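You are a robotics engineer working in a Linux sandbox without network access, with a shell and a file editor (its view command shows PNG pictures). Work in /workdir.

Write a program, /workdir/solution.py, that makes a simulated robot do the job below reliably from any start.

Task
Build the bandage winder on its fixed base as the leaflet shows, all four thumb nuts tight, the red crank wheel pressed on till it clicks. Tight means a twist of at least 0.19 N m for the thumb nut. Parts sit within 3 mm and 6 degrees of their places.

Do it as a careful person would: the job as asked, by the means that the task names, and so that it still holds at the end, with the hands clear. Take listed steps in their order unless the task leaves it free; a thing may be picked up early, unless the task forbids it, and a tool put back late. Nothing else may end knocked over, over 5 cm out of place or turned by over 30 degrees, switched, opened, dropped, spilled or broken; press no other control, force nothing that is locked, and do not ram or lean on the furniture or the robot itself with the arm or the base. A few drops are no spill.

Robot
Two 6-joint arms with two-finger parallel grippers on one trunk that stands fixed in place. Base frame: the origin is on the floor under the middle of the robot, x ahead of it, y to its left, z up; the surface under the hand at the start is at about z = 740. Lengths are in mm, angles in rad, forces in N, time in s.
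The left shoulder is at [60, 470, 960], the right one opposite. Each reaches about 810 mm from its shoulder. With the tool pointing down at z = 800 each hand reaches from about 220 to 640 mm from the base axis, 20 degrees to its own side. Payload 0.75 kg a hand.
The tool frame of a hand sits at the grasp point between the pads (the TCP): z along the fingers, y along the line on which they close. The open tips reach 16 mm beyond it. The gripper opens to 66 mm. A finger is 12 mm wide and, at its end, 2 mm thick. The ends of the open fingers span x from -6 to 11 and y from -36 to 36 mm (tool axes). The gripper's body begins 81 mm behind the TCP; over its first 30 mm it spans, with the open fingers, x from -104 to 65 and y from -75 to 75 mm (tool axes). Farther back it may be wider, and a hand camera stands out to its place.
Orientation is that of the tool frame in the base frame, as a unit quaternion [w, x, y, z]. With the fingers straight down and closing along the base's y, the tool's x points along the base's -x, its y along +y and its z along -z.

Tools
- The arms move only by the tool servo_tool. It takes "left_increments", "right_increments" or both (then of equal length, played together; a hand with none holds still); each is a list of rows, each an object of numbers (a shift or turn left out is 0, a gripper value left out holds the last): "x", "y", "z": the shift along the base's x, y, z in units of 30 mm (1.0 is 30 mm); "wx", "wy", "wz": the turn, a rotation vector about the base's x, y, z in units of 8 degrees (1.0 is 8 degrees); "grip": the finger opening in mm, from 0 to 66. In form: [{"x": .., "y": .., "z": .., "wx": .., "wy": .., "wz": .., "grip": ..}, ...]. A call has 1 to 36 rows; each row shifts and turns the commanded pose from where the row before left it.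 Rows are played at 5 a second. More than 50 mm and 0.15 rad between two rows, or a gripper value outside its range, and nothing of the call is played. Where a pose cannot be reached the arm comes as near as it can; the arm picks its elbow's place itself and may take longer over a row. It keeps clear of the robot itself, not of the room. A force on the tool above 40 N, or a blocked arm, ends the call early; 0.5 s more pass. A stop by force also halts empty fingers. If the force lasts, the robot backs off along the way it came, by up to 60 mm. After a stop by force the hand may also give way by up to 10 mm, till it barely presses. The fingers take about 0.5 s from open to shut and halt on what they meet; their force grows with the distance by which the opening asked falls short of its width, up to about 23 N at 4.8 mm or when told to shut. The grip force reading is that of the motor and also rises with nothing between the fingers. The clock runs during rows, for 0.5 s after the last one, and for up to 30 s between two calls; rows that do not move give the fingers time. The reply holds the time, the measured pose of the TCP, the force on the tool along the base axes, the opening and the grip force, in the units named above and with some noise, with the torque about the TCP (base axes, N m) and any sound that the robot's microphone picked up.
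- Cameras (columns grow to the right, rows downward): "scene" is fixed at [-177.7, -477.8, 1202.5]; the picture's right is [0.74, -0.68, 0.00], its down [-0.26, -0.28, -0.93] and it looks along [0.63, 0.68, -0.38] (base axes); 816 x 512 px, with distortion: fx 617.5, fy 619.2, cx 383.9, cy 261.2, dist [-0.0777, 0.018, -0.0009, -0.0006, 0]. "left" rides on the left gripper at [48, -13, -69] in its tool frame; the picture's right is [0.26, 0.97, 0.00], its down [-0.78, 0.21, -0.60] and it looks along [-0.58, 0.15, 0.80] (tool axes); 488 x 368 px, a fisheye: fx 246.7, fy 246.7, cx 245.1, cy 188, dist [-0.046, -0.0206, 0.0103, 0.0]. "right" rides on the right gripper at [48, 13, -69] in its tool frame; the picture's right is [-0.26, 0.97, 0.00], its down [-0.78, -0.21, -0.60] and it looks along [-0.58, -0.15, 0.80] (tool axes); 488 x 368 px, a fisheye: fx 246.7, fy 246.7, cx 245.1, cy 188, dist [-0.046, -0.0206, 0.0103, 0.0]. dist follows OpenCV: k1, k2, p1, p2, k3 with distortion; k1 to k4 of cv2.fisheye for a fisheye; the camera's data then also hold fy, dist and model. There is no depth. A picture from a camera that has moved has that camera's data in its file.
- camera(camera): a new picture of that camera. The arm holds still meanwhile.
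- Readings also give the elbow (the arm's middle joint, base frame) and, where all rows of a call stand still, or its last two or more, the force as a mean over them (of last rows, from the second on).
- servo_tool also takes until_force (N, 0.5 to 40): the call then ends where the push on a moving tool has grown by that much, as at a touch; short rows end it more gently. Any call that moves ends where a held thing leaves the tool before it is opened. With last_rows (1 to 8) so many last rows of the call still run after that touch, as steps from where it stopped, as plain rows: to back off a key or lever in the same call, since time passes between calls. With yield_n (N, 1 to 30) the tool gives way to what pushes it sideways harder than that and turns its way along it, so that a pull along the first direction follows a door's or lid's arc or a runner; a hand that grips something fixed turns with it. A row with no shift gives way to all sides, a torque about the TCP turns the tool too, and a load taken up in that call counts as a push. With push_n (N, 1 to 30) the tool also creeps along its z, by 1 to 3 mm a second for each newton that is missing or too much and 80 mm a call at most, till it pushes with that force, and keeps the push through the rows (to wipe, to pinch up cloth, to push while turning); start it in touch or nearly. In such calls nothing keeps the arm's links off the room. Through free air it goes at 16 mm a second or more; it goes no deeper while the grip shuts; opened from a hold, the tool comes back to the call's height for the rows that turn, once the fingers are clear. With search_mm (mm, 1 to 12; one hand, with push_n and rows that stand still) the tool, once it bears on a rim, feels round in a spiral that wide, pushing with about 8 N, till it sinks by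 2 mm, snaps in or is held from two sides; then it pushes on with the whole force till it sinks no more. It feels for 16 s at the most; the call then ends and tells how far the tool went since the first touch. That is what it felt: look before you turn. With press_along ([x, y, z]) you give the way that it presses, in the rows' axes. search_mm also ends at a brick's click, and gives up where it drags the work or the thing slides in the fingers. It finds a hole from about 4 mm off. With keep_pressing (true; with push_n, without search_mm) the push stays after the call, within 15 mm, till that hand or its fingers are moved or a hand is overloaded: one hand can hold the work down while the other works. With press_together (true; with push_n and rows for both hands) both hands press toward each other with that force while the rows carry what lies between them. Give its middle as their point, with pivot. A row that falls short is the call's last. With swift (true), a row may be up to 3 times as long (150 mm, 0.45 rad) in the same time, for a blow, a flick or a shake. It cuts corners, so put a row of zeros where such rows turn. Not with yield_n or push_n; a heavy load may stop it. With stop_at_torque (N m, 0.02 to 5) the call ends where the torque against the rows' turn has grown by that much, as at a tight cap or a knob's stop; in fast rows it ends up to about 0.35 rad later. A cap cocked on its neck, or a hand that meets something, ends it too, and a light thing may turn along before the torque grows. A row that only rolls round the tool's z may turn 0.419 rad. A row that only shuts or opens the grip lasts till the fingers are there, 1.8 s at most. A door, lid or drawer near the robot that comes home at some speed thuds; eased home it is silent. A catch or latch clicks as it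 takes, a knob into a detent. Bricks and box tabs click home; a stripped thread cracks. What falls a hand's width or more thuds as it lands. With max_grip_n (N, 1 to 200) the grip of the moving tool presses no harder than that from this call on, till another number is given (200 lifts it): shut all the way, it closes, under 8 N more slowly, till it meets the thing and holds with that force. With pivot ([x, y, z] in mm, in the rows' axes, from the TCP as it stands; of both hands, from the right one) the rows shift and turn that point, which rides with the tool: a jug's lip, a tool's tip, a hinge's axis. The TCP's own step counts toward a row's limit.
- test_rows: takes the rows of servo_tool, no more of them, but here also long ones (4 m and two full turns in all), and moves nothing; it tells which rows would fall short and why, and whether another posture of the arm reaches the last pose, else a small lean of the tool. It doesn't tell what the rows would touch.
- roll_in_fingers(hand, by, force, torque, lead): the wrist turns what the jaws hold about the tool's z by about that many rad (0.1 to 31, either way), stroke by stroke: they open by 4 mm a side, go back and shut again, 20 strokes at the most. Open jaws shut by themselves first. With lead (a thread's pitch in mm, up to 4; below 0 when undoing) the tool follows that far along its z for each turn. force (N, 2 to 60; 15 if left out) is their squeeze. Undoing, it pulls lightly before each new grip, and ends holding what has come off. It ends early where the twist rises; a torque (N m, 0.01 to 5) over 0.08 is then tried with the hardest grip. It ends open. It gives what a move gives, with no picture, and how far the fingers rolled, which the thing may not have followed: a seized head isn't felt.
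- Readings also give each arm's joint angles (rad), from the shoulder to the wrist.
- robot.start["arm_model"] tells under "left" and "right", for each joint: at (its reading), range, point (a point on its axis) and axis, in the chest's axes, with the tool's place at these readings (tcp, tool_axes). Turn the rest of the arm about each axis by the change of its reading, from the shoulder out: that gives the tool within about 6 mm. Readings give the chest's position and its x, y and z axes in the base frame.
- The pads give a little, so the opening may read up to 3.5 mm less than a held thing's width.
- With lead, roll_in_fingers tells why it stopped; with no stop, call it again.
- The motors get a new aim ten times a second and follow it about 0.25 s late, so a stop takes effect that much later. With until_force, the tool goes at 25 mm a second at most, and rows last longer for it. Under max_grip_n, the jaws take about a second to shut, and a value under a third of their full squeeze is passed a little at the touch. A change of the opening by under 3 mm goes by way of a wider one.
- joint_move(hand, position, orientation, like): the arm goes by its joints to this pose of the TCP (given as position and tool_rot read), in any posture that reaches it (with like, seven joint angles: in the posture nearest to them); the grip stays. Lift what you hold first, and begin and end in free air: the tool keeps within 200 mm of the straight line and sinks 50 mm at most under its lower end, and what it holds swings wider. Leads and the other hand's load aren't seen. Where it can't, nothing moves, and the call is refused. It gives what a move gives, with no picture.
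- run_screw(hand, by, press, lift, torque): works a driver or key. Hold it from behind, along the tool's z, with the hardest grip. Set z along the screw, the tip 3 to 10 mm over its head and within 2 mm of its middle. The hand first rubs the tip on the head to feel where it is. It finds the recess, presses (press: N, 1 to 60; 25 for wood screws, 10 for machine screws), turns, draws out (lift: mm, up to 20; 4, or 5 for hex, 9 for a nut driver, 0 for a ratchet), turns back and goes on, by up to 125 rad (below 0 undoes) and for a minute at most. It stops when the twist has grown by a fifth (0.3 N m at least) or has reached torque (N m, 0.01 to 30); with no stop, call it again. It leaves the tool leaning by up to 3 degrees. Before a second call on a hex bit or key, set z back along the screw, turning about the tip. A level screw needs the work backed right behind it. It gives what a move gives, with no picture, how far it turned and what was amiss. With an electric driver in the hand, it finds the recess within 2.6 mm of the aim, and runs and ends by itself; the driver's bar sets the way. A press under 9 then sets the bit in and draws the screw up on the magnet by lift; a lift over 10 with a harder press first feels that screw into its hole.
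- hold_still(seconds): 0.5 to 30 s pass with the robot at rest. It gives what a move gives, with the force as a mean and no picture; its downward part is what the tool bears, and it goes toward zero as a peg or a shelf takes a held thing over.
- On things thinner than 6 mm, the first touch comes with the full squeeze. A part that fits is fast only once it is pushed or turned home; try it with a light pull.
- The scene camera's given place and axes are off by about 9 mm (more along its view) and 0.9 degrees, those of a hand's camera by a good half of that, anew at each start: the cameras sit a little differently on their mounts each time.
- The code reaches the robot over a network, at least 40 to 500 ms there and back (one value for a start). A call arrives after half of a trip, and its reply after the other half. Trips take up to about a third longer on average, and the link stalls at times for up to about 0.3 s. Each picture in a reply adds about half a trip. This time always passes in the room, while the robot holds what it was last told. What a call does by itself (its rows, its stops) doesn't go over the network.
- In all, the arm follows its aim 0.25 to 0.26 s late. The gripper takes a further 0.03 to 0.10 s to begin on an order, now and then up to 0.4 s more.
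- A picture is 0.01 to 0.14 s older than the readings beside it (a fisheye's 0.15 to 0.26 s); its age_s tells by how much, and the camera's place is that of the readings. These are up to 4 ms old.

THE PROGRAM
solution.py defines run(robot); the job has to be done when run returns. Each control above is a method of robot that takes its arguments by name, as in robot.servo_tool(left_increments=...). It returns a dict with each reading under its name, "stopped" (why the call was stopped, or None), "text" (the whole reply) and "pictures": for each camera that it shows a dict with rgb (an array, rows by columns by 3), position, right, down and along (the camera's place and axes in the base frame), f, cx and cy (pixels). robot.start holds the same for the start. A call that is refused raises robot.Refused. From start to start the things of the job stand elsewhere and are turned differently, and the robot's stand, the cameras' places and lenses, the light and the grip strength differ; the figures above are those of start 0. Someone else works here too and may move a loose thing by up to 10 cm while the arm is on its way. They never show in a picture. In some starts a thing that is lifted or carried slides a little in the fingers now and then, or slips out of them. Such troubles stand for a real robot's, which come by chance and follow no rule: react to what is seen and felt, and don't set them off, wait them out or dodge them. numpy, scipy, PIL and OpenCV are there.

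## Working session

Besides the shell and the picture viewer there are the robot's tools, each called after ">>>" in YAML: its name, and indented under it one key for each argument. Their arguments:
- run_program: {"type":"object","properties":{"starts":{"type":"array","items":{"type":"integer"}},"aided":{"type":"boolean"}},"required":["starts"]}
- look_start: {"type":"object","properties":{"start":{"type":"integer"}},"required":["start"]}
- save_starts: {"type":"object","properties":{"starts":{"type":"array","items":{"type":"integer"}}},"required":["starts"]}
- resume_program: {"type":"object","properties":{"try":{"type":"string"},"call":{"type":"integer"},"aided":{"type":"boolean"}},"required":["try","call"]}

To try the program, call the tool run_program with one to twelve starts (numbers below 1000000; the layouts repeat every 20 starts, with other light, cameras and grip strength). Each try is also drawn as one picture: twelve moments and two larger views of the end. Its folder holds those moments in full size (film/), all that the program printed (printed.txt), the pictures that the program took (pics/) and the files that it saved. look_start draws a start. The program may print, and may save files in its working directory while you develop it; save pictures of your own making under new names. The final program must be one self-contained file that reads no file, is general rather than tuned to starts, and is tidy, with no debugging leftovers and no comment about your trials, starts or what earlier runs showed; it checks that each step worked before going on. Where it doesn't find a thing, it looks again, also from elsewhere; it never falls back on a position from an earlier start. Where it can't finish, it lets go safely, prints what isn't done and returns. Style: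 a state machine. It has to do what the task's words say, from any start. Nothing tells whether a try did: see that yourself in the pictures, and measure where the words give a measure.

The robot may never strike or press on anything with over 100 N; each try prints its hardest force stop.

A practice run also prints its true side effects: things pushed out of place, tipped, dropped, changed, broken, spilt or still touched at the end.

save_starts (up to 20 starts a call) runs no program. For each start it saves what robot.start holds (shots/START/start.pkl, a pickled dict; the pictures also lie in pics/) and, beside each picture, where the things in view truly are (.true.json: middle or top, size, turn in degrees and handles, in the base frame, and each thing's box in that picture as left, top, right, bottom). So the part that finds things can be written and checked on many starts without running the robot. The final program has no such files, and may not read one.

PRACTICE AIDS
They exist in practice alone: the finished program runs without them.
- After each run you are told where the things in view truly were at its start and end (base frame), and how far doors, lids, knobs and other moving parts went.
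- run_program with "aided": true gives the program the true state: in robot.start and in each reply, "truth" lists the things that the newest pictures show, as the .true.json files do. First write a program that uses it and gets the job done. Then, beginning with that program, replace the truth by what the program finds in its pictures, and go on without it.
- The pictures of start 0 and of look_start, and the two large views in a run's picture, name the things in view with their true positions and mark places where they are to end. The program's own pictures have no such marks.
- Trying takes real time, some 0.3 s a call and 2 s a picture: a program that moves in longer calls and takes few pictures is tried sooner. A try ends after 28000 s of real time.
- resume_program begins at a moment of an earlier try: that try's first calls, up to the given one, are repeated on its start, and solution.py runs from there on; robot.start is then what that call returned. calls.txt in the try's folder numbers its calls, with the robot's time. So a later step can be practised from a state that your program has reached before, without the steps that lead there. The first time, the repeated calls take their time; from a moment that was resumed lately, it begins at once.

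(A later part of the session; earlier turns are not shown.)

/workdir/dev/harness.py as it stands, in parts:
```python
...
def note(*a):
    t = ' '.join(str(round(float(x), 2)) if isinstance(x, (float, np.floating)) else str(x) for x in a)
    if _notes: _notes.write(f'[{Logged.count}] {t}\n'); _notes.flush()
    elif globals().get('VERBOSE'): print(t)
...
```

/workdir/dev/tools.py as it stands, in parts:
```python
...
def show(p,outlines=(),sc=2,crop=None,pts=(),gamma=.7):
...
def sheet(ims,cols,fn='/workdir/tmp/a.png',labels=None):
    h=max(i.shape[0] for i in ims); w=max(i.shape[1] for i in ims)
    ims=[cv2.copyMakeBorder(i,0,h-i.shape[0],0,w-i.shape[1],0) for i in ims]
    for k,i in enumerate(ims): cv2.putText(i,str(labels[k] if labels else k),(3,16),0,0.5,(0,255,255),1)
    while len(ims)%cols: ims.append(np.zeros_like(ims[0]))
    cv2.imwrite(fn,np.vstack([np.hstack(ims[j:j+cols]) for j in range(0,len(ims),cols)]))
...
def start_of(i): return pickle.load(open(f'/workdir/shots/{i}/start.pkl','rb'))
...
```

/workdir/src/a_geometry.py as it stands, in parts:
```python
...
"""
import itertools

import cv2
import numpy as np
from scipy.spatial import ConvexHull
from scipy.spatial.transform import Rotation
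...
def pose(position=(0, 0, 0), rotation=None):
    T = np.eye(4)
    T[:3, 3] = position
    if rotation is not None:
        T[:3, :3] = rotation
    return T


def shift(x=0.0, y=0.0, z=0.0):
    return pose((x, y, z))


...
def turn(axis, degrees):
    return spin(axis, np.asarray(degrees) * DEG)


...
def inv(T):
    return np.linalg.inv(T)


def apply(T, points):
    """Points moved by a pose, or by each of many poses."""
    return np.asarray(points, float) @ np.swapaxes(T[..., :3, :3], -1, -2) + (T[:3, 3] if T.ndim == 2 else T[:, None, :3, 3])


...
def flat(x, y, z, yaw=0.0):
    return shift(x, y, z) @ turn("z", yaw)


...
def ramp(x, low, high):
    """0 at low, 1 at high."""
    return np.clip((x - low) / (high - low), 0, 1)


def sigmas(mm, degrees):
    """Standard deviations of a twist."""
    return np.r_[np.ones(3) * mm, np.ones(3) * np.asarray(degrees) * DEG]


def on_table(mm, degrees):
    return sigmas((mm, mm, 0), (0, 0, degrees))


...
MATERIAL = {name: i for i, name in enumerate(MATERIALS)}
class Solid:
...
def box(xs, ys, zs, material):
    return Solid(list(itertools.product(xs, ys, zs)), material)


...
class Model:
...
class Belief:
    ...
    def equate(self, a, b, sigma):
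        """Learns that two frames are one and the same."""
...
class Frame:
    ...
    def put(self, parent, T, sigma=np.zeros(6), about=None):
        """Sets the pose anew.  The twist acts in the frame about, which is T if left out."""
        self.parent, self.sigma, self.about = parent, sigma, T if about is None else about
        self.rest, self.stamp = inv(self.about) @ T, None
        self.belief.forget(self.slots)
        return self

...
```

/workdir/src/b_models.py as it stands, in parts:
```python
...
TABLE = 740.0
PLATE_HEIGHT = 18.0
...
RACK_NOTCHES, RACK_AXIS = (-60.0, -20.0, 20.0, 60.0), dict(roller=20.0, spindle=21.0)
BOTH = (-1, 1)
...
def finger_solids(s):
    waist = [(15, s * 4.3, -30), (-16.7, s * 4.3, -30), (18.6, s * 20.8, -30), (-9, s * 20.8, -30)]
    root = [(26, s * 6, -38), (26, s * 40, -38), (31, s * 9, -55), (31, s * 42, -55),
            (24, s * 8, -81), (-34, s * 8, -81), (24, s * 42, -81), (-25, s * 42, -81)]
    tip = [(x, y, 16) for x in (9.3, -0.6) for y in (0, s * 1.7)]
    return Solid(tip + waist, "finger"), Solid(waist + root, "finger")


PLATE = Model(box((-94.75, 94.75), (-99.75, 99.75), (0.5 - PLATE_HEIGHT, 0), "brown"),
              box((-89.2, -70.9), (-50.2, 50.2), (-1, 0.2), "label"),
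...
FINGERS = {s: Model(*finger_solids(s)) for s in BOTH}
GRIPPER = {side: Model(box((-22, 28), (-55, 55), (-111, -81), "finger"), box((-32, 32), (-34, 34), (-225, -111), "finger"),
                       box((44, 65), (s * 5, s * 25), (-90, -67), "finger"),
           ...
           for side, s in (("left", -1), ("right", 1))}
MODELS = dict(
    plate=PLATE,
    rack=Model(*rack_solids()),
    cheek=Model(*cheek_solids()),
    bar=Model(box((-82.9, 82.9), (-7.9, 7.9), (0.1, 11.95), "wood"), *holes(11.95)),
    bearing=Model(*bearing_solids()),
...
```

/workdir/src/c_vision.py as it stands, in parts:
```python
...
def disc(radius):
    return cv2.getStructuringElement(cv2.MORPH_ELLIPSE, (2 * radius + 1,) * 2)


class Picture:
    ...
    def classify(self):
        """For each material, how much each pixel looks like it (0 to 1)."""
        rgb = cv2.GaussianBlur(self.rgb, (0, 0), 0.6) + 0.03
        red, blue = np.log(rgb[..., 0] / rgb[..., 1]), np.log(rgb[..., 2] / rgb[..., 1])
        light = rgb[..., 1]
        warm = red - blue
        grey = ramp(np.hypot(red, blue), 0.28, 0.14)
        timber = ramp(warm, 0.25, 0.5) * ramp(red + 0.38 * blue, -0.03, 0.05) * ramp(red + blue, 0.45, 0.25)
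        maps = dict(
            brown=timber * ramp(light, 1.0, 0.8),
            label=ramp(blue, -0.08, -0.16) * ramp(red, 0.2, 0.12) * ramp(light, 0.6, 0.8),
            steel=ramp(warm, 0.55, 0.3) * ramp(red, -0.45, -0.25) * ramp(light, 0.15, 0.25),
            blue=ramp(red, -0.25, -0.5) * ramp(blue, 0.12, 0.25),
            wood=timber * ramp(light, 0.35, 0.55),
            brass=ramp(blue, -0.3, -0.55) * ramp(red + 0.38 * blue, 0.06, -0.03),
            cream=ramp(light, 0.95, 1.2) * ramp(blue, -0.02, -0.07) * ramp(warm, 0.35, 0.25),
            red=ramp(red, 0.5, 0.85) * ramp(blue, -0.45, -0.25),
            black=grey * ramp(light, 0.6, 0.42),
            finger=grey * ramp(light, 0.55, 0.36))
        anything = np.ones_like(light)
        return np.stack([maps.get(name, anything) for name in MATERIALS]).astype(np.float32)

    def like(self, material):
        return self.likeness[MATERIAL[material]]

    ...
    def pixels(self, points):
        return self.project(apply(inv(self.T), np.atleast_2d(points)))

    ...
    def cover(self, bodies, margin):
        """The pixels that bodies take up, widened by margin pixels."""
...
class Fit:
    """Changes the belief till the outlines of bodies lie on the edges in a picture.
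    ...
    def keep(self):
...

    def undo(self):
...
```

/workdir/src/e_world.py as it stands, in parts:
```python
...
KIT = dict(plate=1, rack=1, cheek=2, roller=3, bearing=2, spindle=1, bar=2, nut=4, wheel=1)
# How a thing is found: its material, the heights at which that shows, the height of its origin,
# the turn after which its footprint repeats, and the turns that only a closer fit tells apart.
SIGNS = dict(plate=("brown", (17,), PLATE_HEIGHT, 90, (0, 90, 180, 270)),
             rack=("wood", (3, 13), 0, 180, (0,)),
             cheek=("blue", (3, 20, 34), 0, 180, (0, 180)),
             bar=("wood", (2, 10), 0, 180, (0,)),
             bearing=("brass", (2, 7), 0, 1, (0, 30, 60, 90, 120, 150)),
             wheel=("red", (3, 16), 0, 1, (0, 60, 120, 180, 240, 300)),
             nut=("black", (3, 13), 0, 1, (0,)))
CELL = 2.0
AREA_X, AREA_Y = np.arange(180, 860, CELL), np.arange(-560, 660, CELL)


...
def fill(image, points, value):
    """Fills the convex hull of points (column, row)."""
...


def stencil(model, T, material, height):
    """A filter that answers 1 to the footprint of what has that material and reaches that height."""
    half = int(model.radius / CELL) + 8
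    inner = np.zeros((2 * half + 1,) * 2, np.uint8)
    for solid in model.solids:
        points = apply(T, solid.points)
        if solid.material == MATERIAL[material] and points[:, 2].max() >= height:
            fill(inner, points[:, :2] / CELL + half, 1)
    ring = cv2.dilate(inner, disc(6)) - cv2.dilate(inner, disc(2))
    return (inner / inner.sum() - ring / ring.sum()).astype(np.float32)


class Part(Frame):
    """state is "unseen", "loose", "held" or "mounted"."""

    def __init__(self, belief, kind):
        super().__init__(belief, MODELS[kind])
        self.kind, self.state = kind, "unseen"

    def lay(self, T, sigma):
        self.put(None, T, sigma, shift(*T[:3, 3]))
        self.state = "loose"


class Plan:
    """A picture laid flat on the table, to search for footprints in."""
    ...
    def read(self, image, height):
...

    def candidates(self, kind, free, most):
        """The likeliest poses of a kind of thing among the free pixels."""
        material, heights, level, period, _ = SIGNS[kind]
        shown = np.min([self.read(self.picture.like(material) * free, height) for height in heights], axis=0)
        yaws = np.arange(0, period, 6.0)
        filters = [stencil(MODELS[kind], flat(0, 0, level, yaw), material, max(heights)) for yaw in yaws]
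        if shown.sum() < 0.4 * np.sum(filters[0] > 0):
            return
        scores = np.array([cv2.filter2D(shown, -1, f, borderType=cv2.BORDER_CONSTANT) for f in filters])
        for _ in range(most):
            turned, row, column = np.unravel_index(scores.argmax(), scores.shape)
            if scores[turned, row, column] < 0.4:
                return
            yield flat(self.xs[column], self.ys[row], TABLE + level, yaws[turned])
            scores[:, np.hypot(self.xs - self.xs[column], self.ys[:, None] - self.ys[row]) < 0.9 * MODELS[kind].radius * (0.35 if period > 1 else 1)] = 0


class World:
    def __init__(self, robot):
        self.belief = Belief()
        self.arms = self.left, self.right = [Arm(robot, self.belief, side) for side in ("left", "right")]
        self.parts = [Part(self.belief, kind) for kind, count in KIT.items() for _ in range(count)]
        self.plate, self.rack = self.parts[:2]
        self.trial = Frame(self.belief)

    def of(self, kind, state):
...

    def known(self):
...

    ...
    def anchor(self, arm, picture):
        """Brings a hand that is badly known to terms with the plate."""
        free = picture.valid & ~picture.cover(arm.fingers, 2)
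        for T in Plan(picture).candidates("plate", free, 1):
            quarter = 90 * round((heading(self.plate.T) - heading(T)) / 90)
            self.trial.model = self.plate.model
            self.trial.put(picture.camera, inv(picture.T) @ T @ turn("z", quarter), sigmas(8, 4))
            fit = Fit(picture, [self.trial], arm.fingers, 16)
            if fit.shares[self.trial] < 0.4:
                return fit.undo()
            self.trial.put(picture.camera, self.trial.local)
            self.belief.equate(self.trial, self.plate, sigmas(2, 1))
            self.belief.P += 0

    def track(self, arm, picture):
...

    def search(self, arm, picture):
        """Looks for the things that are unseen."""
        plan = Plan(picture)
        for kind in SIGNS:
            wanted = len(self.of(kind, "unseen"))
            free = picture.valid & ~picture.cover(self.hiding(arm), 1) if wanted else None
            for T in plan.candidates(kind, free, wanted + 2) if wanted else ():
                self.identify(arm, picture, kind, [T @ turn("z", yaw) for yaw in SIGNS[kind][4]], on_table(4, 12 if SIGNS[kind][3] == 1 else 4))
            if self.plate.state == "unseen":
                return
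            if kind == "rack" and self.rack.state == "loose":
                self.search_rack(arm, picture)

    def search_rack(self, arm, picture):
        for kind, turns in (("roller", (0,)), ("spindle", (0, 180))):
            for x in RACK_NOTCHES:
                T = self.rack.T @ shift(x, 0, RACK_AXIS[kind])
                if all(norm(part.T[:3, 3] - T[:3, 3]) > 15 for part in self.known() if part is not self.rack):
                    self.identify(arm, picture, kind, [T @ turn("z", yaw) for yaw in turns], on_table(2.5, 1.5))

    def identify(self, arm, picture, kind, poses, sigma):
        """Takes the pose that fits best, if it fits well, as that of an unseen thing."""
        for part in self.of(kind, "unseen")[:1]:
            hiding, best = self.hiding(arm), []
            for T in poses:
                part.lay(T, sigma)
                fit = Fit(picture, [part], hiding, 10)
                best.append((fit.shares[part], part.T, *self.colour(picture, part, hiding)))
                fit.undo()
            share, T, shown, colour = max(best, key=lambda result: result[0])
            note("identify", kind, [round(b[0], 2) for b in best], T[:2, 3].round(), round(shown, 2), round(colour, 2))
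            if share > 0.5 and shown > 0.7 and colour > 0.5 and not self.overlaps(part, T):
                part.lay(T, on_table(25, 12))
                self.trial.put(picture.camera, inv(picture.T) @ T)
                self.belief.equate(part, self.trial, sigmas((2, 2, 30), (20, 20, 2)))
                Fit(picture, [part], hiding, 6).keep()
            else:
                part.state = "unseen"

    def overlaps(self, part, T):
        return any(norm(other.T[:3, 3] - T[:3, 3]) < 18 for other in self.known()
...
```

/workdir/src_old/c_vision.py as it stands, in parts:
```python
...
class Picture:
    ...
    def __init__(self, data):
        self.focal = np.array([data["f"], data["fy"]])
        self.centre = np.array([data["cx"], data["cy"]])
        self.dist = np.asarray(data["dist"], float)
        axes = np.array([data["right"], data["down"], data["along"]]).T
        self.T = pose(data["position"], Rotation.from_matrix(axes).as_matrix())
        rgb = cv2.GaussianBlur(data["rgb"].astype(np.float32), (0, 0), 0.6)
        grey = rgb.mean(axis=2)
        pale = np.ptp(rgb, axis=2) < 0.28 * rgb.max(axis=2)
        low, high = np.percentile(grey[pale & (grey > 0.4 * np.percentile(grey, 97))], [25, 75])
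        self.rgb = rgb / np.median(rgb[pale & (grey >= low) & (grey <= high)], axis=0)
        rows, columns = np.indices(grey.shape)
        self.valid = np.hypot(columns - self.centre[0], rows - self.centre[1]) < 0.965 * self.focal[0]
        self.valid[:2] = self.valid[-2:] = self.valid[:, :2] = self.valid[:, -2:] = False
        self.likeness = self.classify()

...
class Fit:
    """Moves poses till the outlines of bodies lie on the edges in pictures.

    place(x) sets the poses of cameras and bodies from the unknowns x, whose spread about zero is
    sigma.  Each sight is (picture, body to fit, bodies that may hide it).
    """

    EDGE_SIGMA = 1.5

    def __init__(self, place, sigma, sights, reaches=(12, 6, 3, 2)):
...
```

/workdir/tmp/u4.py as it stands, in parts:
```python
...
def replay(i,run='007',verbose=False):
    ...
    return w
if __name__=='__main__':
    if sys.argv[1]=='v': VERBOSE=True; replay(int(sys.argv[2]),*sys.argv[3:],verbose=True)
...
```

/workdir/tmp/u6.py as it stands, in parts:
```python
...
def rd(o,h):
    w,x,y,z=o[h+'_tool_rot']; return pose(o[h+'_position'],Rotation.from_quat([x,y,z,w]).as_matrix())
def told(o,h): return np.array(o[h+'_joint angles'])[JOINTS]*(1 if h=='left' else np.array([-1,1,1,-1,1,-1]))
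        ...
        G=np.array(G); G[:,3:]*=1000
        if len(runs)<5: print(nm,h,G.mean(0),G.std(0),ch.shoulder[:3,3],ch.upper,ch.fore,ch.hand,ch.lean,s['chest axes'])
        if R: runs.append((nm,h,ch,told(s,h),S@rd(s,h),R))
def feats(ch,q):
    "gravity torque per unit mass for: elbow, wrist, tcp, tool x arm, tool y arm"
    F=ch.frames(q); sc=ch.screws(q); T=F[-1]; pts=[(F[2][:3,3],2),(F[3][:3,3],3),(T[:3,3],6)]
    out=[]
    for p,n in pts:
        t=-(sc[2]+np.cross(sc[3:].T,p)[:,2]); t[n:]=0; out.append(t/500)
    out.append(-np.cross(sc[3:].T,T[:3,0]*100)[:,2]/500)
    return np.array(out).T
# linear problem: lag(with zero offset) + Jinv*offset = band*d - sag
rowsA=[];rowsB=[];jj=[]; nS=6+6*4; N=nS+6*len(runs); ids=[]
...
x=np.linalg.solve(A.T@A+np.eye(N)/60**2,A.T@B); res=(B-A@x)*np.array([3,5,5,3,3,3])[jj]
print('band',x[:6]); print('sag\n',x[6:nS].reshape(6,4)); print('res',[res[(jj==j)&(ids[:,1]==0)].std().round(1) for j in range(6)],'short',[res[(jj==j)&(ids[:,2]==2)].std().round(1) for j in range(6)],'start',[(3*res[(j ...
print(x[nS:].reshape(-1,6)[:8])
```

View /workdir/tmp/a.png

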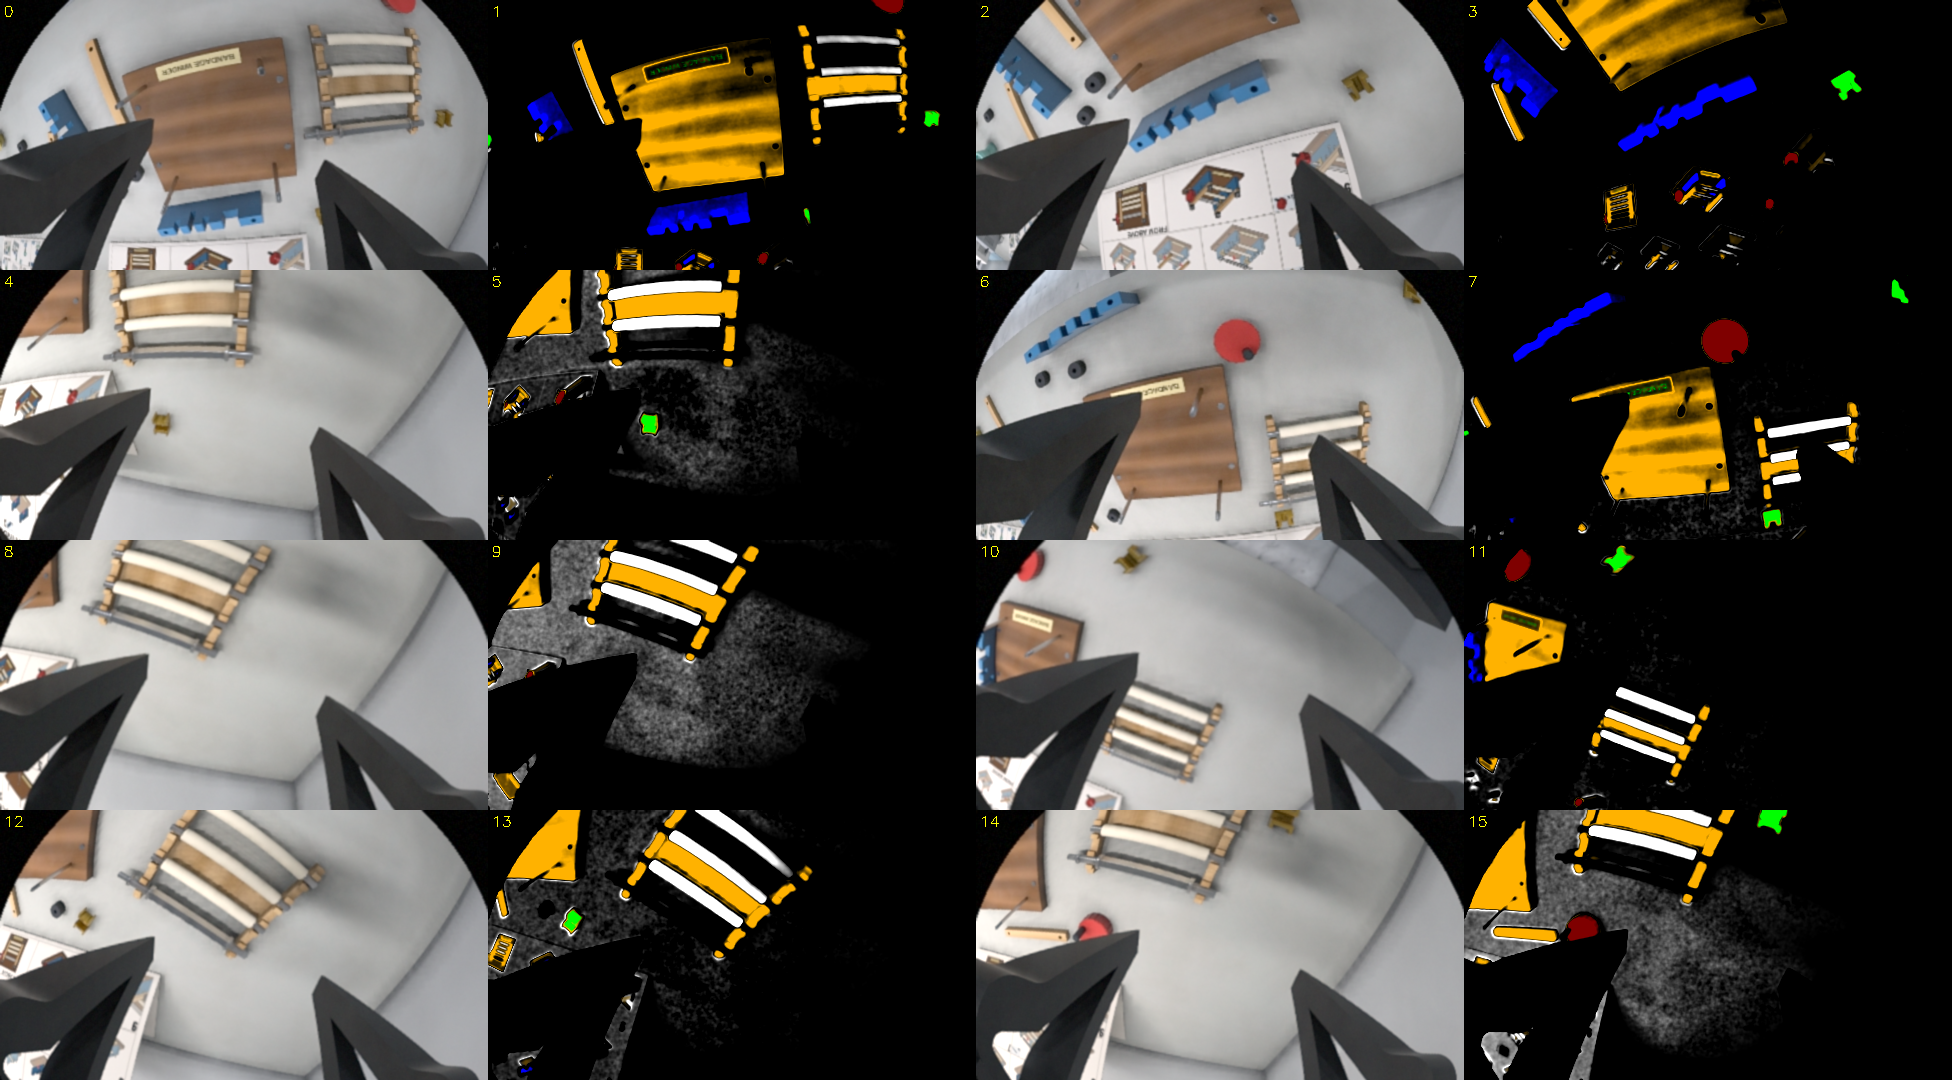

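```bash
cd /workdir && python - <<'E'
s=open('src/e_world.py').read()
a=s.index('# How a thing is found'); b=s.index('CELL = 2.0')
s=s[:a]+'''# How a thing is found: its material, the heights at which that shows, the height of its origin,
# the turns at which its footprint is tried, and further turns that only a closer look tells apart.
Sign = namedtuple("Sign", "kind material heights level yaws turns")
SIGNS = (Sign("plate", "brown", (17,), PLATE_HEIGHT, range(0, 90, 6), (0, 90, 180, 270)),
         Sign("roller", "cream", (22,), RACK_AXIS["roller"], range(0, 180, 5), (0,)),
         Sign("rack", "wood", (3, 13), 0, range(0, 180, 5), (0,)),
         Sign("cheek", "blue", (3, 28, 52), 0, range(0, 180, 5), (0, 180)),
         Sign("bar", "wood", (2, 10), 0, range(0, 180, 5), (0,)),
         Sign("wheel", "red", (3, 16), 0, (0,), range(0, 360, 20)),
         Sign("bearing", "brass", (2, 7, 15), 0, (0,), range(0, 180, 30)),
         Sign("nut", "black", (3, 13), 0, (0,), (0,)))
'''+s[b:]
a=s.index('def stencil('); b=s.index('class Part(')
s=s[:a]+'''@functools.cache
def stencil(sign, yaw):
    """A filter that answers 1 to the footprint of a thing with nothing of its colour around it."""
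    model = MODELS[sign.kind]
    half = int(model.radius / CELL) + 8
    inner = np.zeros((2 * half + 1,) * 2, np.uint8)
    for solid in model.solids:
        if solid.material == MATERIAL[sign.material]:
            fill(inner, apply(turn("z", yaw), solid.points)[:, :2] / CELL + half, 1)
    ring = cv2.dilate(inner, disc(6)) - cv2.dilate(inner, disc(2))
    return (inner / inner.sum() - ring / ring.sum()).astype(np.float32)


'''+s[b:]
a=s.index('    def candidates('); b=s.index('class World')
s=s[:a]+'''    def candidates(self, sign, free):
        """The likeliest poses of a thing among the free pixels, best first."""
        likeness = ramp(self.picture.like(sign.material), 0.3, 0.7) * free
        shown = np.min([self.read(likeness, height) for height in sign.heights], axis=0)
        area, found = np.sum(stencil(sign, 0) > 0), []
        _, labels = cv2.connectedComponents(cv2.dilate((shown > 0.5).astype(np.uint8), disc(4)))
        for label, (rows, columns) in enumerate(find_objects(labels), 1):
            patch = shown[rows, columns] * (labels[rows, columns] == label)
            for _ in range(3):
                if patch.sum() < 0.3 * area:
                    break
                scores = np.array([cv2.filter2D(patch, -1, stencil(sign, yaw), borderType=cv2.BORDER_CONSTANT)
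                                   for yaw in sign.yaws])
                turned, row, column = best = np.unravel_index(scores.argmax(), scores.shape)
                if scores[best] < 0.3:
                    break
                T = flat(self.xs[columns][column], self.ys[rows][row], TABLE + sign.level, sign.yaws[turned])
                found.append((scores[best], T))
                taken = np.zeros(patch.shape, np.uint8)
                fill(taken, (apply(T, MODELS[sign.kind].points)[:, :2] - (self.xs[columns][0], self.ys[rows][0])) / CELL, 1)
                patch = patch * (cv2.dilate(taken, disc(3)) == 0)
        return [T for _, T in sorted(found, key=lambda item: -item[0])]


'''+s[b:]
s=s.replace('''        for T in Plan(picture).candidates("plate", free, 1):''','''        for T in Plan(picture).candidates(SIGNS[0], free)[:1]:''')
s=s.replace("            self.belief.P += 0\n","")
a=s.index('    def search(self'); 
s=s[:a]+'''    def search(self, arm, picture):
        """Looks for the things that are unseen."""
        plan = Plan(picture)
        for sign in SIGNS:
            wanted = len(self.of(sign.kind, "unseen"))
            if wanted and (sign.kind == "plate" or self.plate.state != "unseen"):
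                free = picture.valid & ~picture.cover(self.hiding(arm), 1)
                for T in plan.candidates(sign, free)[:wanted + 2]:
                    self.identify(arm, picture, sign.kind, [T @ turn("z", yaw) for yaw in sign.turns],
                                  on_table(4, 4 if len(sign.yaws) > 1 else 12))
        if self.rack.state == "loose":
            notches = [self.rack.T @ shift(x, 0, RACK_AXIS["spindle"]) for x in RACK_NOTCHES]
            self.identify(arm, picture, "spindle", [T @ turn("z", yaw) for T in notches for yaw in (0, 180)], on_table(2.5, 1.5))

    def identify(self, arm, picture, kind, poses, sigma):
        """Takes the pose that fits best, if it fits well, as that of an unseen thing."""
        for part in self.of(kind, "unseen")[:1]:
            hiding, results = self.hiding(arm), []
            for T in poses:
                part.lay(T, sigma)
                if not self.overlaps(part):
                    results.append((self.colour(picture, part, hiding), T))
            poses = [T for (shown, _), T in sorted(results, key=lambda result: -result[0][1]) if shown > 0.6]
            results = []
            for T in poses[:2 if kind == "wheel" else 8]:
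                part.lay(T, sigma)
                fit = Fit(picture, [part], hiding, 10)
                results.append((fit.shares[part], *self.colour(picture, part, hiding), part.T))
                fit.undo()
            share, shown, colour, T = max(results, key=lambda result: result[0], default=(0, 0, 0, None))
            if results: note("identify", kind, [round(b[0], 2) for b in results], T[:2, 3].round(), round(shown, 2), round(colour, 2))
            if share > LEAST_SHARE[kind] and shown > 0.7 and colour > 0.5:
                part.lay(T, on_table(25, 12))
                self.trial.put(picture.camera, inv(picture.T) @ T)
                self.belief.equate(part, self.trial, sigmas((2, 2, 30), (20, 20, 2)))
                Fit(picture, [part], hiding, 6).keep()
            else:
                part.state = "unseen"

    def overlaps(self, part):
        """Whether the middle of a thing lies within the bounds of another."""
        middle = apply(part.T, part.model.middle)
        for other in self.known():
            if other is not part and not (other is self.rack and part.kind in RACK_AXIS) and part is not self.rack:
                point = apply(inv(other.T), middle)
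                if np.all((point > other.model.points.min(axis=0) - 4) & (point < other.model.points.max(axis=0) + 4)):
                    return True
        return False
'''
s=s.replace("CELL = 2.0\n","LEAST_SHARE = dict(plate=0.55, rack=0.35, cheek=0.5, roller=0.45, bearing=0.45, spindle=0.3, bar=0.6, nut=0.6, wheel=0.45)\nCELL = 2.0\n")
open('src/e_world.py','w').write(s)
s=open('src/a_geometry.py').read()
s=s.replace("import itertools\n","import functools\nimport itertools\nfrom collections import namedtuple\n").replace("from scipy.spatial import ConvexHull","from scipy.ndimage import find_objects\nfrom scipy.spatial import ConvexHull")
open('src/a_geometry.py','w').write(s)
E
export OMP_NUM_THREADS=1 OPENBLAS_NUM_THREADS=1; (python tmp/u4.py 007 1 2 3 4 5 > tmp/o1.txt &  python tmp/u4.py 007 6 7 8 9 > tmp/o2.txt; python tmp/u4.py v 0; wait); cat tmp/o1.txt tmp/o2.txt
```

```text
identify plate [0.82, 0.29, 0.28, 0.62] [436. 184.] 0.97 0.88
identify roller [0.83] [434. 390.] 1.0 0.64
identify roller [0.79] [394. 388.] 1.0 0.54
identify roller [0.81] [354. 386.] 1.0 0.46
identify rack [0.38] [411. 390.] 0.79 0.62
identify bar [0.21] [336.  36.] 1.0 0.46
identify bearing [0.62, 0.62, 0.3, 0.36, 0.29, 0.32] [466. 538.] 1.0 0.7
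identify spindle [0.74, 0.4, 0.51, 0.64] [472. 391.] 0.98 0.99
identify roller [0.96] [356. 385.] 1.0 0.79
identify wheel [0.78, 0.78] [286. 438.] 1.0 0.69
identify bearing [0.74, 0.43, 0.68, 0.27, 0.4, 0.27] [636. 322.] 1.0 0.74
identify nut [0.91] [538. -16.] 1.0 0.78
identify nut [0.94] [506.  32.] 1.0 0.73
identify bar [0.77] [368.  40.] 1.0 0.68
identify cheek [0.34, 0.55] [412. -41.] 1.0 0.56
identify cheek [0.34, 0.32] [589. 116.] 0.97 0.62
identify bar [0.96] [ 464. -148.] 1.0 0.69
identify nut [0.85] [ 380. -238.] 1.0 0.81
identify nut [0.94] [ 500. -222.] 1.0 0.71
0 19 s 6/0.00 8/0.78 9/0.63 11/0.80 12/0.76 16/0.85 16/0.78 16/0.87 16/0.00 16/0.00 0.3 ['NO cheek', 'bearing[0.  2.4 3.1]']
1 20 s 4/0.00 7/0.84 7/0.81 7/0.80 8/0.85 12/0.70 13/0.84 13/0.74 13/0.38 13/0.00 0.3 ['NO rack', 'NO cheek', 'NO cheek', 'roller[-0.8  9.   0.5]', 'roller[ 0.2  2.9 -0.1]', 'bearing[   5.9 -688.5   82.8]', 'NO spindle']
2 22 s 7/0.00 8/0.84 12/0.79 12/0.82 13/0.87 15/0.68 15/0.72 17/0.86 17/0.88 17/0.79 -0.2 ['bearing[ 0.1 -0.3  3. ]']
3 17 s 0/0.00 0/0.00 0/0.00 3/0.00 6/0.76 10/0.75 11/0.65 11/0.67 11/0.00 11/0.93 -0.3 ['NO rack', 'NO cheek', 'NO cheek', 'roller[ 0.9 13.1  0.3]', 'NO roller', 'NO bearing', 'NO spindle', 'bar[ 1.4 -2.3  0. ]']
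4 16 s 6/0.00 7/0.74 7/0.36 7/0.51 8/0.88 11/0.63 12/0.84 12/0.60 13/0.00 14/0.51 0.1 ['NO rack', 'NO cheek', 'roller[1.1 5.9 0.2]', 'roller[1.4 6.4 0.2]', 'NO spindle']
5 17 s 6/0.00 8/0.77 8/0.75 8/0.74 8/0.79 12/0.40 13/0.79 13/0.54 13/0.00 13/0.00 -0.1 ['NO rack', 'NO cheek', 'NO cheek', 'roller[ 0.9  2.7 -0.5]', 'NO spindle']
6 19 s 7/0.00 9/0.79 11/0.79 11/0.74 12/0.79 16/0.70 16/0.65 16/0.79 16/0.79 16/0.57 0.3 ['rack[ 4.1  2.1 -0. ]', 'NO cheek', 'roller[-0.8  6.1  0.5]', 'bar[12.5 25.5 -0.1]']
7 22 s 7/0.00 9/0.74 11/0.81 11/0.76 11/0.69 15/0.71 15/0.65 16/0.84 16/0.38 16/0.82 0.2 ['roller[3.  8.2 0.1]', 'NO bar']
8 19 s 10/0.00 11/0.79 12/0.86 12/0.72 12/0.88 14/0.73 14/0.51 16/0.62 16/0.37 16/0.47 0.2 ['rack[-50.5  50.3   0.2]', 'cheek[-49.4  49.2  -0.4]', 'cheek[-30.8  44.3 179.8]', 'roller[-11.   45.1   0.1]', 'roller[-50.6  50.4   0.2]', 'NO roller', 'bearing[-51.   50.7  -4.3]', 'bearing[-51.2  50.7   4.6]', 'spindle[ -89.    55.4 -179.8]', 'bar[-50.   72.8   0.5]', 'bar[-49.2  48.5   0.1]', 'nut[-50.7  50.5   0. ]', 'nut[-50.8  50.2   0. ]', 'nut[-50.8  49.5   0. ]', 'nut[-50.3  49.    0. ]', 'wheel[-48.8  50.1   0. ]']
9 16 s 0/0.00 0/0.00 0/0.00 1/0.00 9/0.86 11/0.73 12/0.80 12/0.74 12/0.83 13/0.53 -0.3 ['NO rack', 'NO cheek', 'NO cheek', 'roller[-0.9 51.5  0.2]', 'roller[-0.6 50.4  0.1]', 'roller[-1.9 73.5 -0.2]', 'bearing[-0.6 50.  -0.3]', 'bearing[  25.2 -400.1  -43.6]', 'NO spindle', 'bar[-1.  49.8  0.2]', 'bar[-0.  49.8  0.2]', 'nut[-0. 50.  0.]', 'nut[-0.5 49.6  0. ]', 'nut[-0.4 50.   0. ]', 'nut[-0.5 50.3  0. ]', 'wheel[-0.2 50.1  0. ]']
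```

```bash
cd /workdir && cat > tmp/u9.py <<'E'
exec(open('/workdir/dev/tools.py').read())
import tmp.u4
E
cat > tmp/u9.py <<'E'
src=open('/workdir/tmp/u4.py').read().split("if __name__")[0]; exec(src)
ims=[];lab=[]
orig=World.identify
def spy(self,arm,picture,kind,poses,sigma):
    if kind==sys.argv[1] and self.of(kind,'unseen') and len(ims)<24:
        part=self.of(kind,'unseen')[0]; best=None
        for T in poses:
            part.lay(T,sigma); c=picture.pixels(apply(T,part.model.middle))[0]; f=Fit(picture,[part],self.hiding(arm),10)
            if not best or f.shares[part]>best[0]: best=(f.shares[part],show(picture,list(f.outlines.values()),sc=1.6,crop=(c[0]-100,c[1]-75,c[0]+100,c[1]+75),pts=picture.pixels(apply(T,[(0,0,0),(70,0,0),(-70,0,0)]))),self.colour(picture,part,self.hiding(arm)))
            f.undo()
        part.state='unseen'; ims.append(best[1]); lab.append(f'{i} {best[0]:.2f} {best[2][0]:.2f} {best[2][1]:.2f}')
    orig(self,arm,picture,kind,poses,sigma)
World.identify=spy
for i in map(int,sys.argv[2:]): w=replay(i); print(w.plate.T[:3,3])
sheet(ims,5,labels=lab)
E
OMP_NUM_THREADS=1 python tmp/u9.py cheek 0 1 5 8 9 | cut -c1-100
```

```text
0 18 s 6/0.00 8/0.78 9/0.63 11/0.80 12/0.76 16/0.85 16/0.78 16/0.87 16/0.00 16/0.00 0.3 ['NO cheek',
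[445.38 170.56 758.  ]
1 22 s 4/0.00 7/0.84 7/0.81 7/0.80 8/0.85 12/0.70 13/0.84 13/0.74 13/0.38 13/0.00 0.3 ['NO rack', 'N
[494.37 118.57 758.  ]
5 16 s 6/0.00 8/0.77 8/0.75 8/0.74 8/0.79 12/0.40 13/0.79 13/0.54 13/0.00 13/0.00 -0.1 ['NO rack', '
[490.57 120.07 758.  ]
8 18 s 10/0.00 11/0.79 12/0.86 12/0.72 12/0.88 14/0.73 14/0.51 16/0.62 16/0.37 16/0.47 0.2 ['rack[-5
[535.18  66.41 758.  ]
9 15 s 0/0.00 0/0.00 0/0.00 1/0.00 9/0.86 11/0.73 12/0.80 12/0.74 12/0.83 13/0.53 -0.3 ['NO rack', '
[488.78  68.91 758.  ]
```

View /workdir/tmp/a.png

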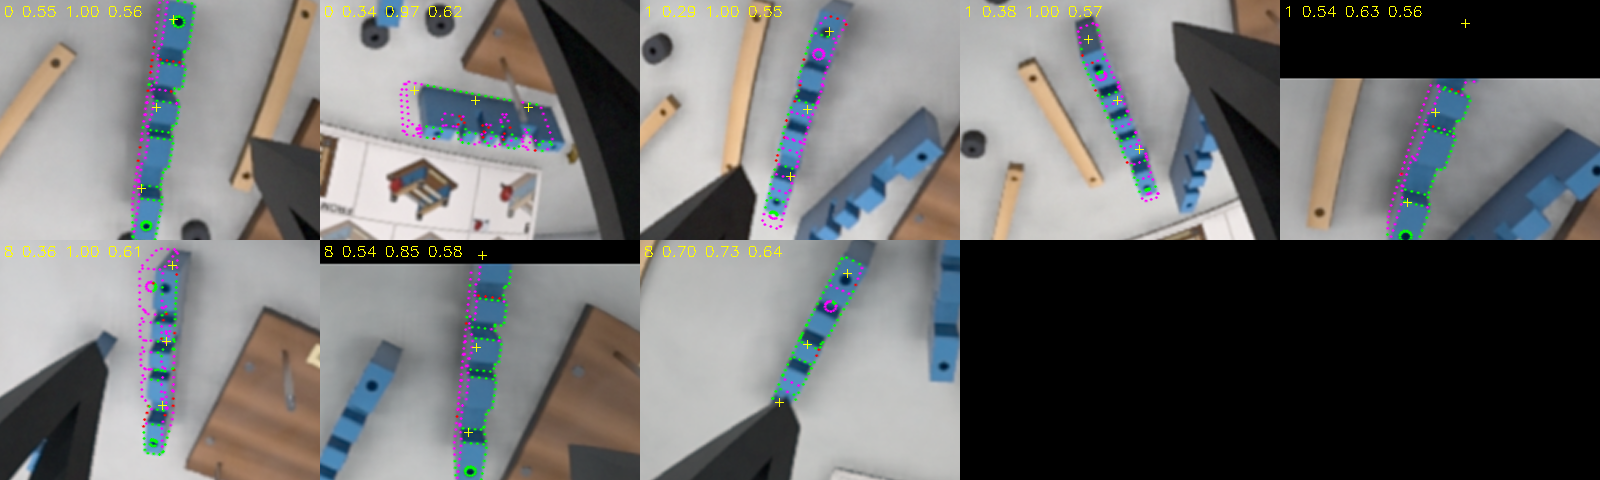

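```bash
cd /workdir && sed -i 's/blue=ramp(red, -0.25, -0.5) \* ramp(blue, 0.12, 0.25),/blue=ramp(warm, -0.14, -0.34) * ramp(blue, 0.04, 0.1),/' src/c_vision.py && sed -i 's/Sign("cheek", "blue", (3, 28, 52)/Sign("cheek", "blue", (12, 32, 52)/' src/e_world.py && cat > tmp/v1.py <<'E'
exec(open('/workdir/dev/tools.py').read())
ims=[]
for i,h in((3,'right'),(1,'right'),(8,'right'),(2,'right'),(0,'right'),(13,'right')):
    s=start_of(i); d=s['pictures']['scene']; w,x,y,z=s[h+'_tool_rot']; T=pose(s[h+'_position'],Rotation.from_quat([x,y,z,w]).as_matrix())
    C=pose(d['position'],np.array([d['right'],d['down'],d['along']]).T)
    K=np.array([[d['f'],0,d['cx']],[0,d['fy'],d['cy']],[0,0,1]])
    # rectify on the tool's x-z plane
    sc=2.5; X,Z=np.meshgrid(np.arange(110,-130,-1/sc),np.arange(-230,40,1/sc))
    P=apply(inv(C)@T,np.c_[X.ravel(),np.zeros(X.size),Z.ravel()]); px=cv2.projectPoints(P,np.zeros(3),np.zeros(3),K,np.array(d['dist']))[0].reshape(*X.shape,2)
    im=cv2.remap(d['rgb'][:,:,::-1],px.astype(np.float32),None,cv2.INTER_CUBIC); im=(255*np.clip(im/100.,0,1)**.6).astype(np.uint8)
    for x in range(-120,110,20): c=int((110-x)*sc); im[::6,c]=(0,0,255); cv2.putText(im,str(x),(c-10,im.shape[0]-3),0,.35,(0,0,255))
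    for z in range(-220,40,20): c=int((z+230)*sc); im[c,::6]=(0,0,255); cv2.putText(im,str(z),(0,c),0,.35,(0,0,255))
    ims.append(im); print(i,apply(inv(T),C[:3,3]))
sheet(ims,3)
E
python tmp/v1.py
```

```text
3 [  99.58 -693.25 -241.51]
1 [ 217.33 -661.28  -85.92]
8 [ 313.79 -998.07 -194.32]
2 [ 372.69 -982.92 -331.6 ]
0 [ 532.7  -438.86 -203.05]
13 [ 347.54 -636.64 -239.2 ]
```

View /workdir/tmp/a.png

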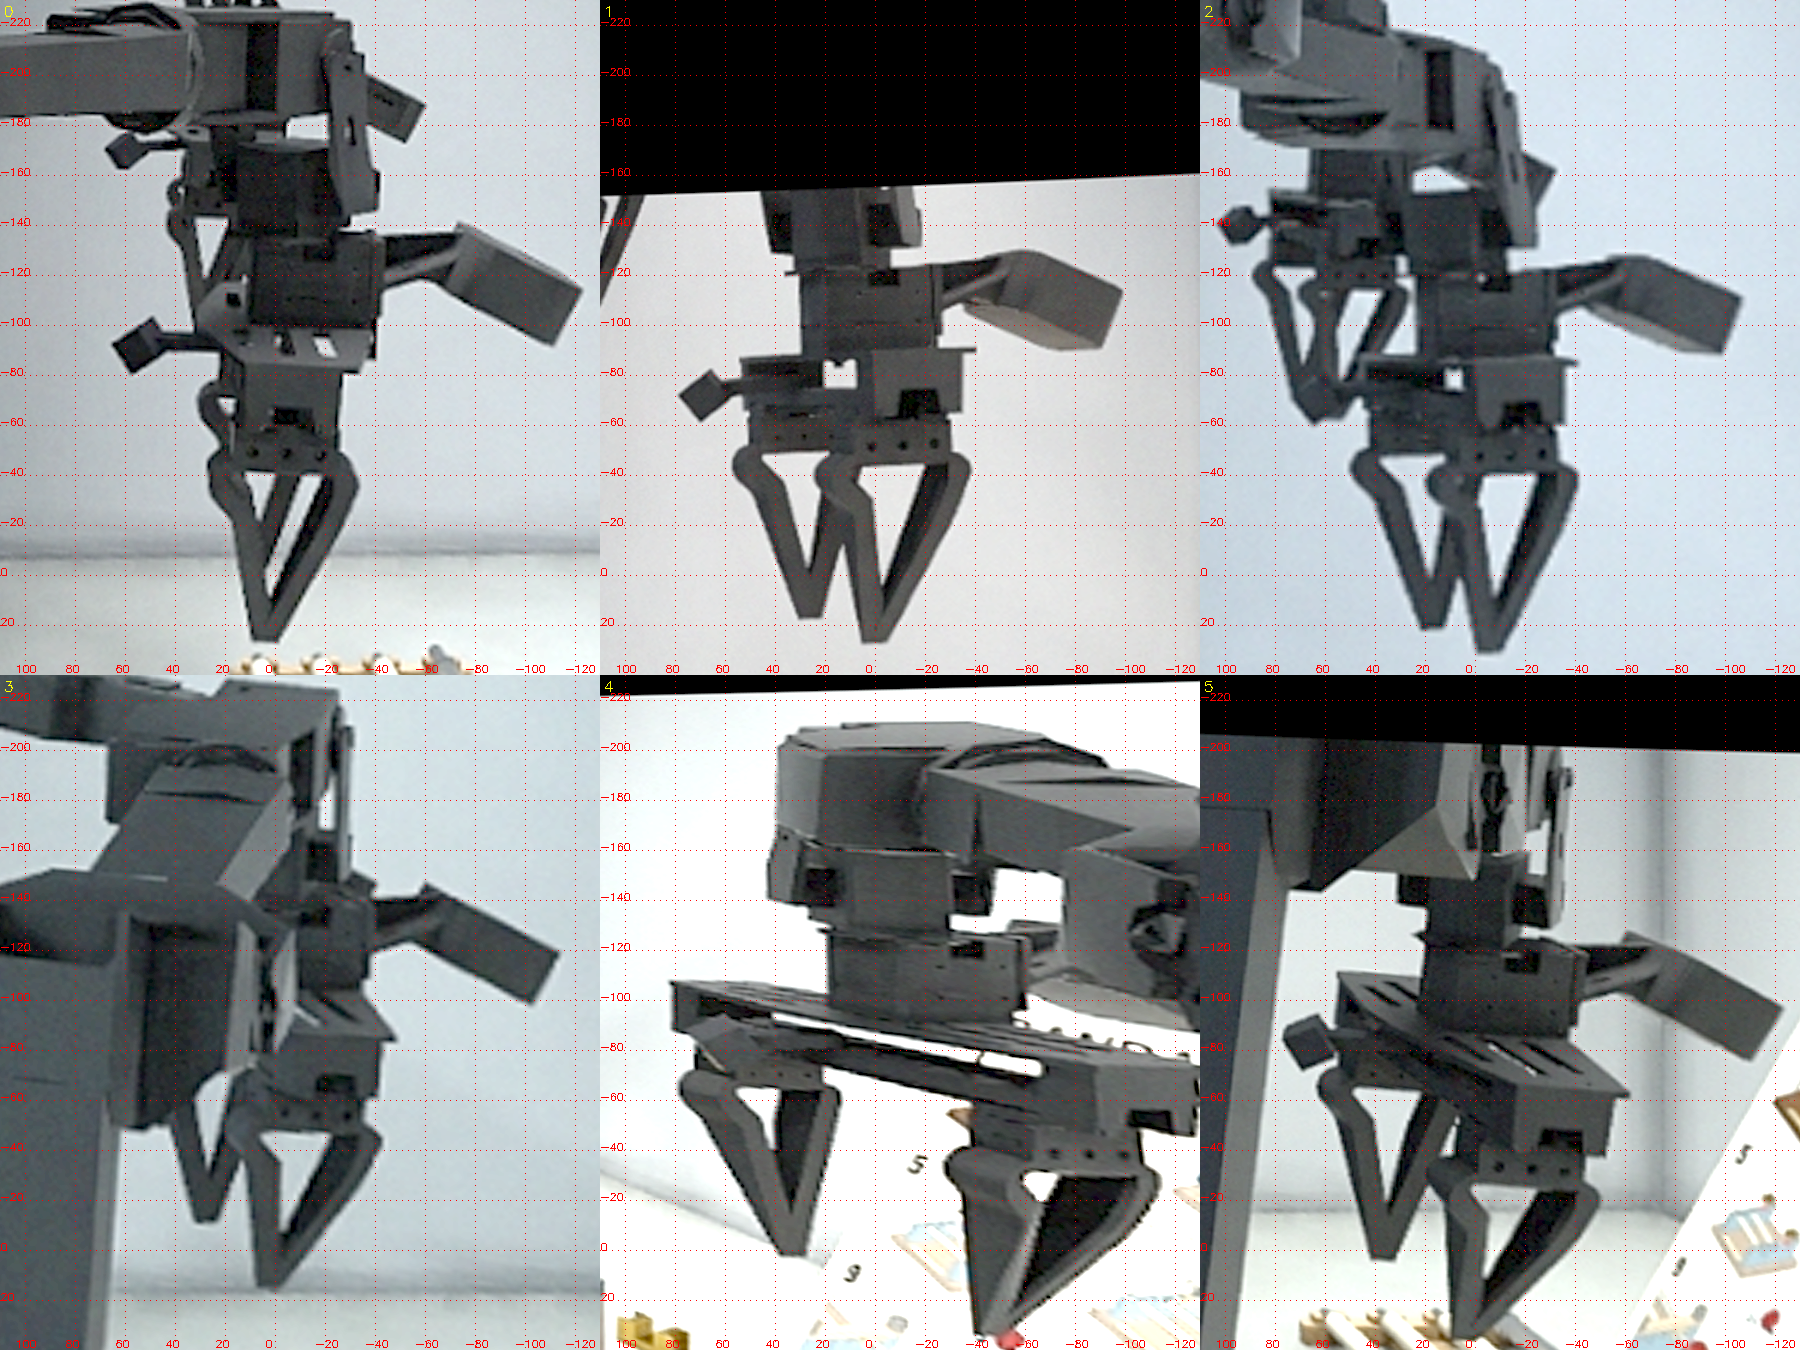

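```bash
cd /workdir && python - <<'E'
s=open('src/b_models.py').read()
a=s.index('GRIPPER = '); b=s.index('MODELS = dict(')
s=s[:a]+'''GRIPPER = {"left": Model(*gripper_solids(-1)), "right": Model(*gripper_solids(1))}
'''+s[b:]
s=s.replace('''PLATE = Model(''','''def gripper_solids(s):
    yield box((-22, 20), (-55, 55), (-95, -72), "finger")
    yield box((-27, 20), (-26, 26), (-128, -93), "finger")
    yield box((-28, 28), (-28, 28), (-215, -128), "finger")
    yield box((43, 65), (s * 6, s * 24), (-89, -67), "finger")
    yield box((20, 45), (s * 10, s * 20), (-86, -78), "finger")
    for corners in (((-95, -94), (-105, -116), (-60, -136), (-49, -112)), ((-25, -108), (-55, -116), (-55, -134), (-25, -130))):
        yield Solid([(x, b * 22, z) for x, z in corners for b in BOTH], "finger")


PLATE = Model(''')
s=s.replace("(31, s * 42, -55),\n","(31, s * 42, -55), (-27, s * 7, -47),\n")
open('src/b_models.py','w').write(s)
s=open('tmp/u6.py').read()
s=s.replace("    return np.array(out).T\n","    o=np.array(out).T; o[:,2]=.45*o[:,2]+.55*o[:,1]-.2*o[:,3]*float(sys.argv[3]); o[:,0]=float(sys.argv[1])*o[:,0]+float(sys.argv[2])*o[:,1]+o[:,2]; o[:,1:]=0; return o\n").replace("if len(runs)<5","if 0").replace("print(x[nS:].reshape(-1,6)[:8])","").replace("print('sag\\n',x[6:nS].reshape(6,4))","print('sag',x[6:nS].reshape(6,4)[:,0])")
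open('tmp/v2.py','w').write(s)
E
for a in "0.5 0.5 1" "0.5 0.5 0" "1 0.5 0" "1 0 0" "0.3 0 0"; do echo $a; python tmp/v2.py $a | sed 's/np.float64//g'; done
```

```text
0.5 0.5 1
band [ 2.59 17.66  6.83  1.77  2.74  3.33]
sag [  0.    16.19   2.86  18.15  29.52 134.79]
res [(2.7), (5.8), (6.2), (3.1), (4.6), (4.0)] short [(2.8), (3.1), (4.6), (3.1), (4.1), (4.0)] start [(1.2), (2.6), (3.7), (1.1), (1.8), (1.4)] [(0.1), (4.9), (0.4), (0.0), (0.1), (-0.2)]
0.5 0.5 0
band [ 2.61 17.75  6.83  1.48  2.72  3.29]
sag [ 0.   16.61  3.24 56.66 38.57 -0.  ]
res [(2.7), (5.8), (6.2), (3.0), (4.6), (4.0)] short [(2.8), (3.1), (4.5), (3.0), (4.1), (4.0)] start [(1.2), (2.7), (3.7), (1.1), (1.8), (1.4)] [(0.1), (5.1), (0.2), (0.1), (0.1), (-0.2)]
1 0.5 0
band [ 2.6  18.09  6.87  1.47  2.72  3.28]
sag [ 0.   14.9   3.41 56.63 38.33 -0.  ]
res [(2.7), (5.8), (6.2), (3.0), (4.6), (4.0)] short [(2.8), (3.1), (4.5), (3.0), (4.1), (4.0)] start [(1.2), (2.9), (3.7), (1.1), (1.7), (1.4)] [(0.0), (4.8), (0.3), (0.2), (0.0), (-0.3)]
1 0 0
band [ 2.59 18.36  6.89  1.47  2.72  3.26]
sag [ 0.   20.14  5.24 56.6  37.94 -0.  ]
res [(2.7), (5.8), (6.2), (3.0), (4.6), (4.0)] short [(2.8), (3.1), (4.5), (3.0), (4.1), (4.0)] start [(1.1), (3.1), (3.7), (1.1), (1.7), (1.4)] [(-0.0), (4.4), (0.4), (0.2), (-0.0), (-0.3)]
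0.3 0 0
band [ 2.61 17.71  6.82  1.48  2.72  3.29]
sag [ 0.   25.08  4.72 56.65 38.35 -0.  ]
res [(2.7), (5.7), (6.2), (3.0), (4.6), (4.0)] short [(2.8), (3.2), (4.5), (3.0), (4.1), (4.0)] start [(1.2), (2.7), (3.7), (1.1), (1.8), (1.4)] [(0.1), (5.0), (0.2), (0.1), (0.1), (-0.2)]
```

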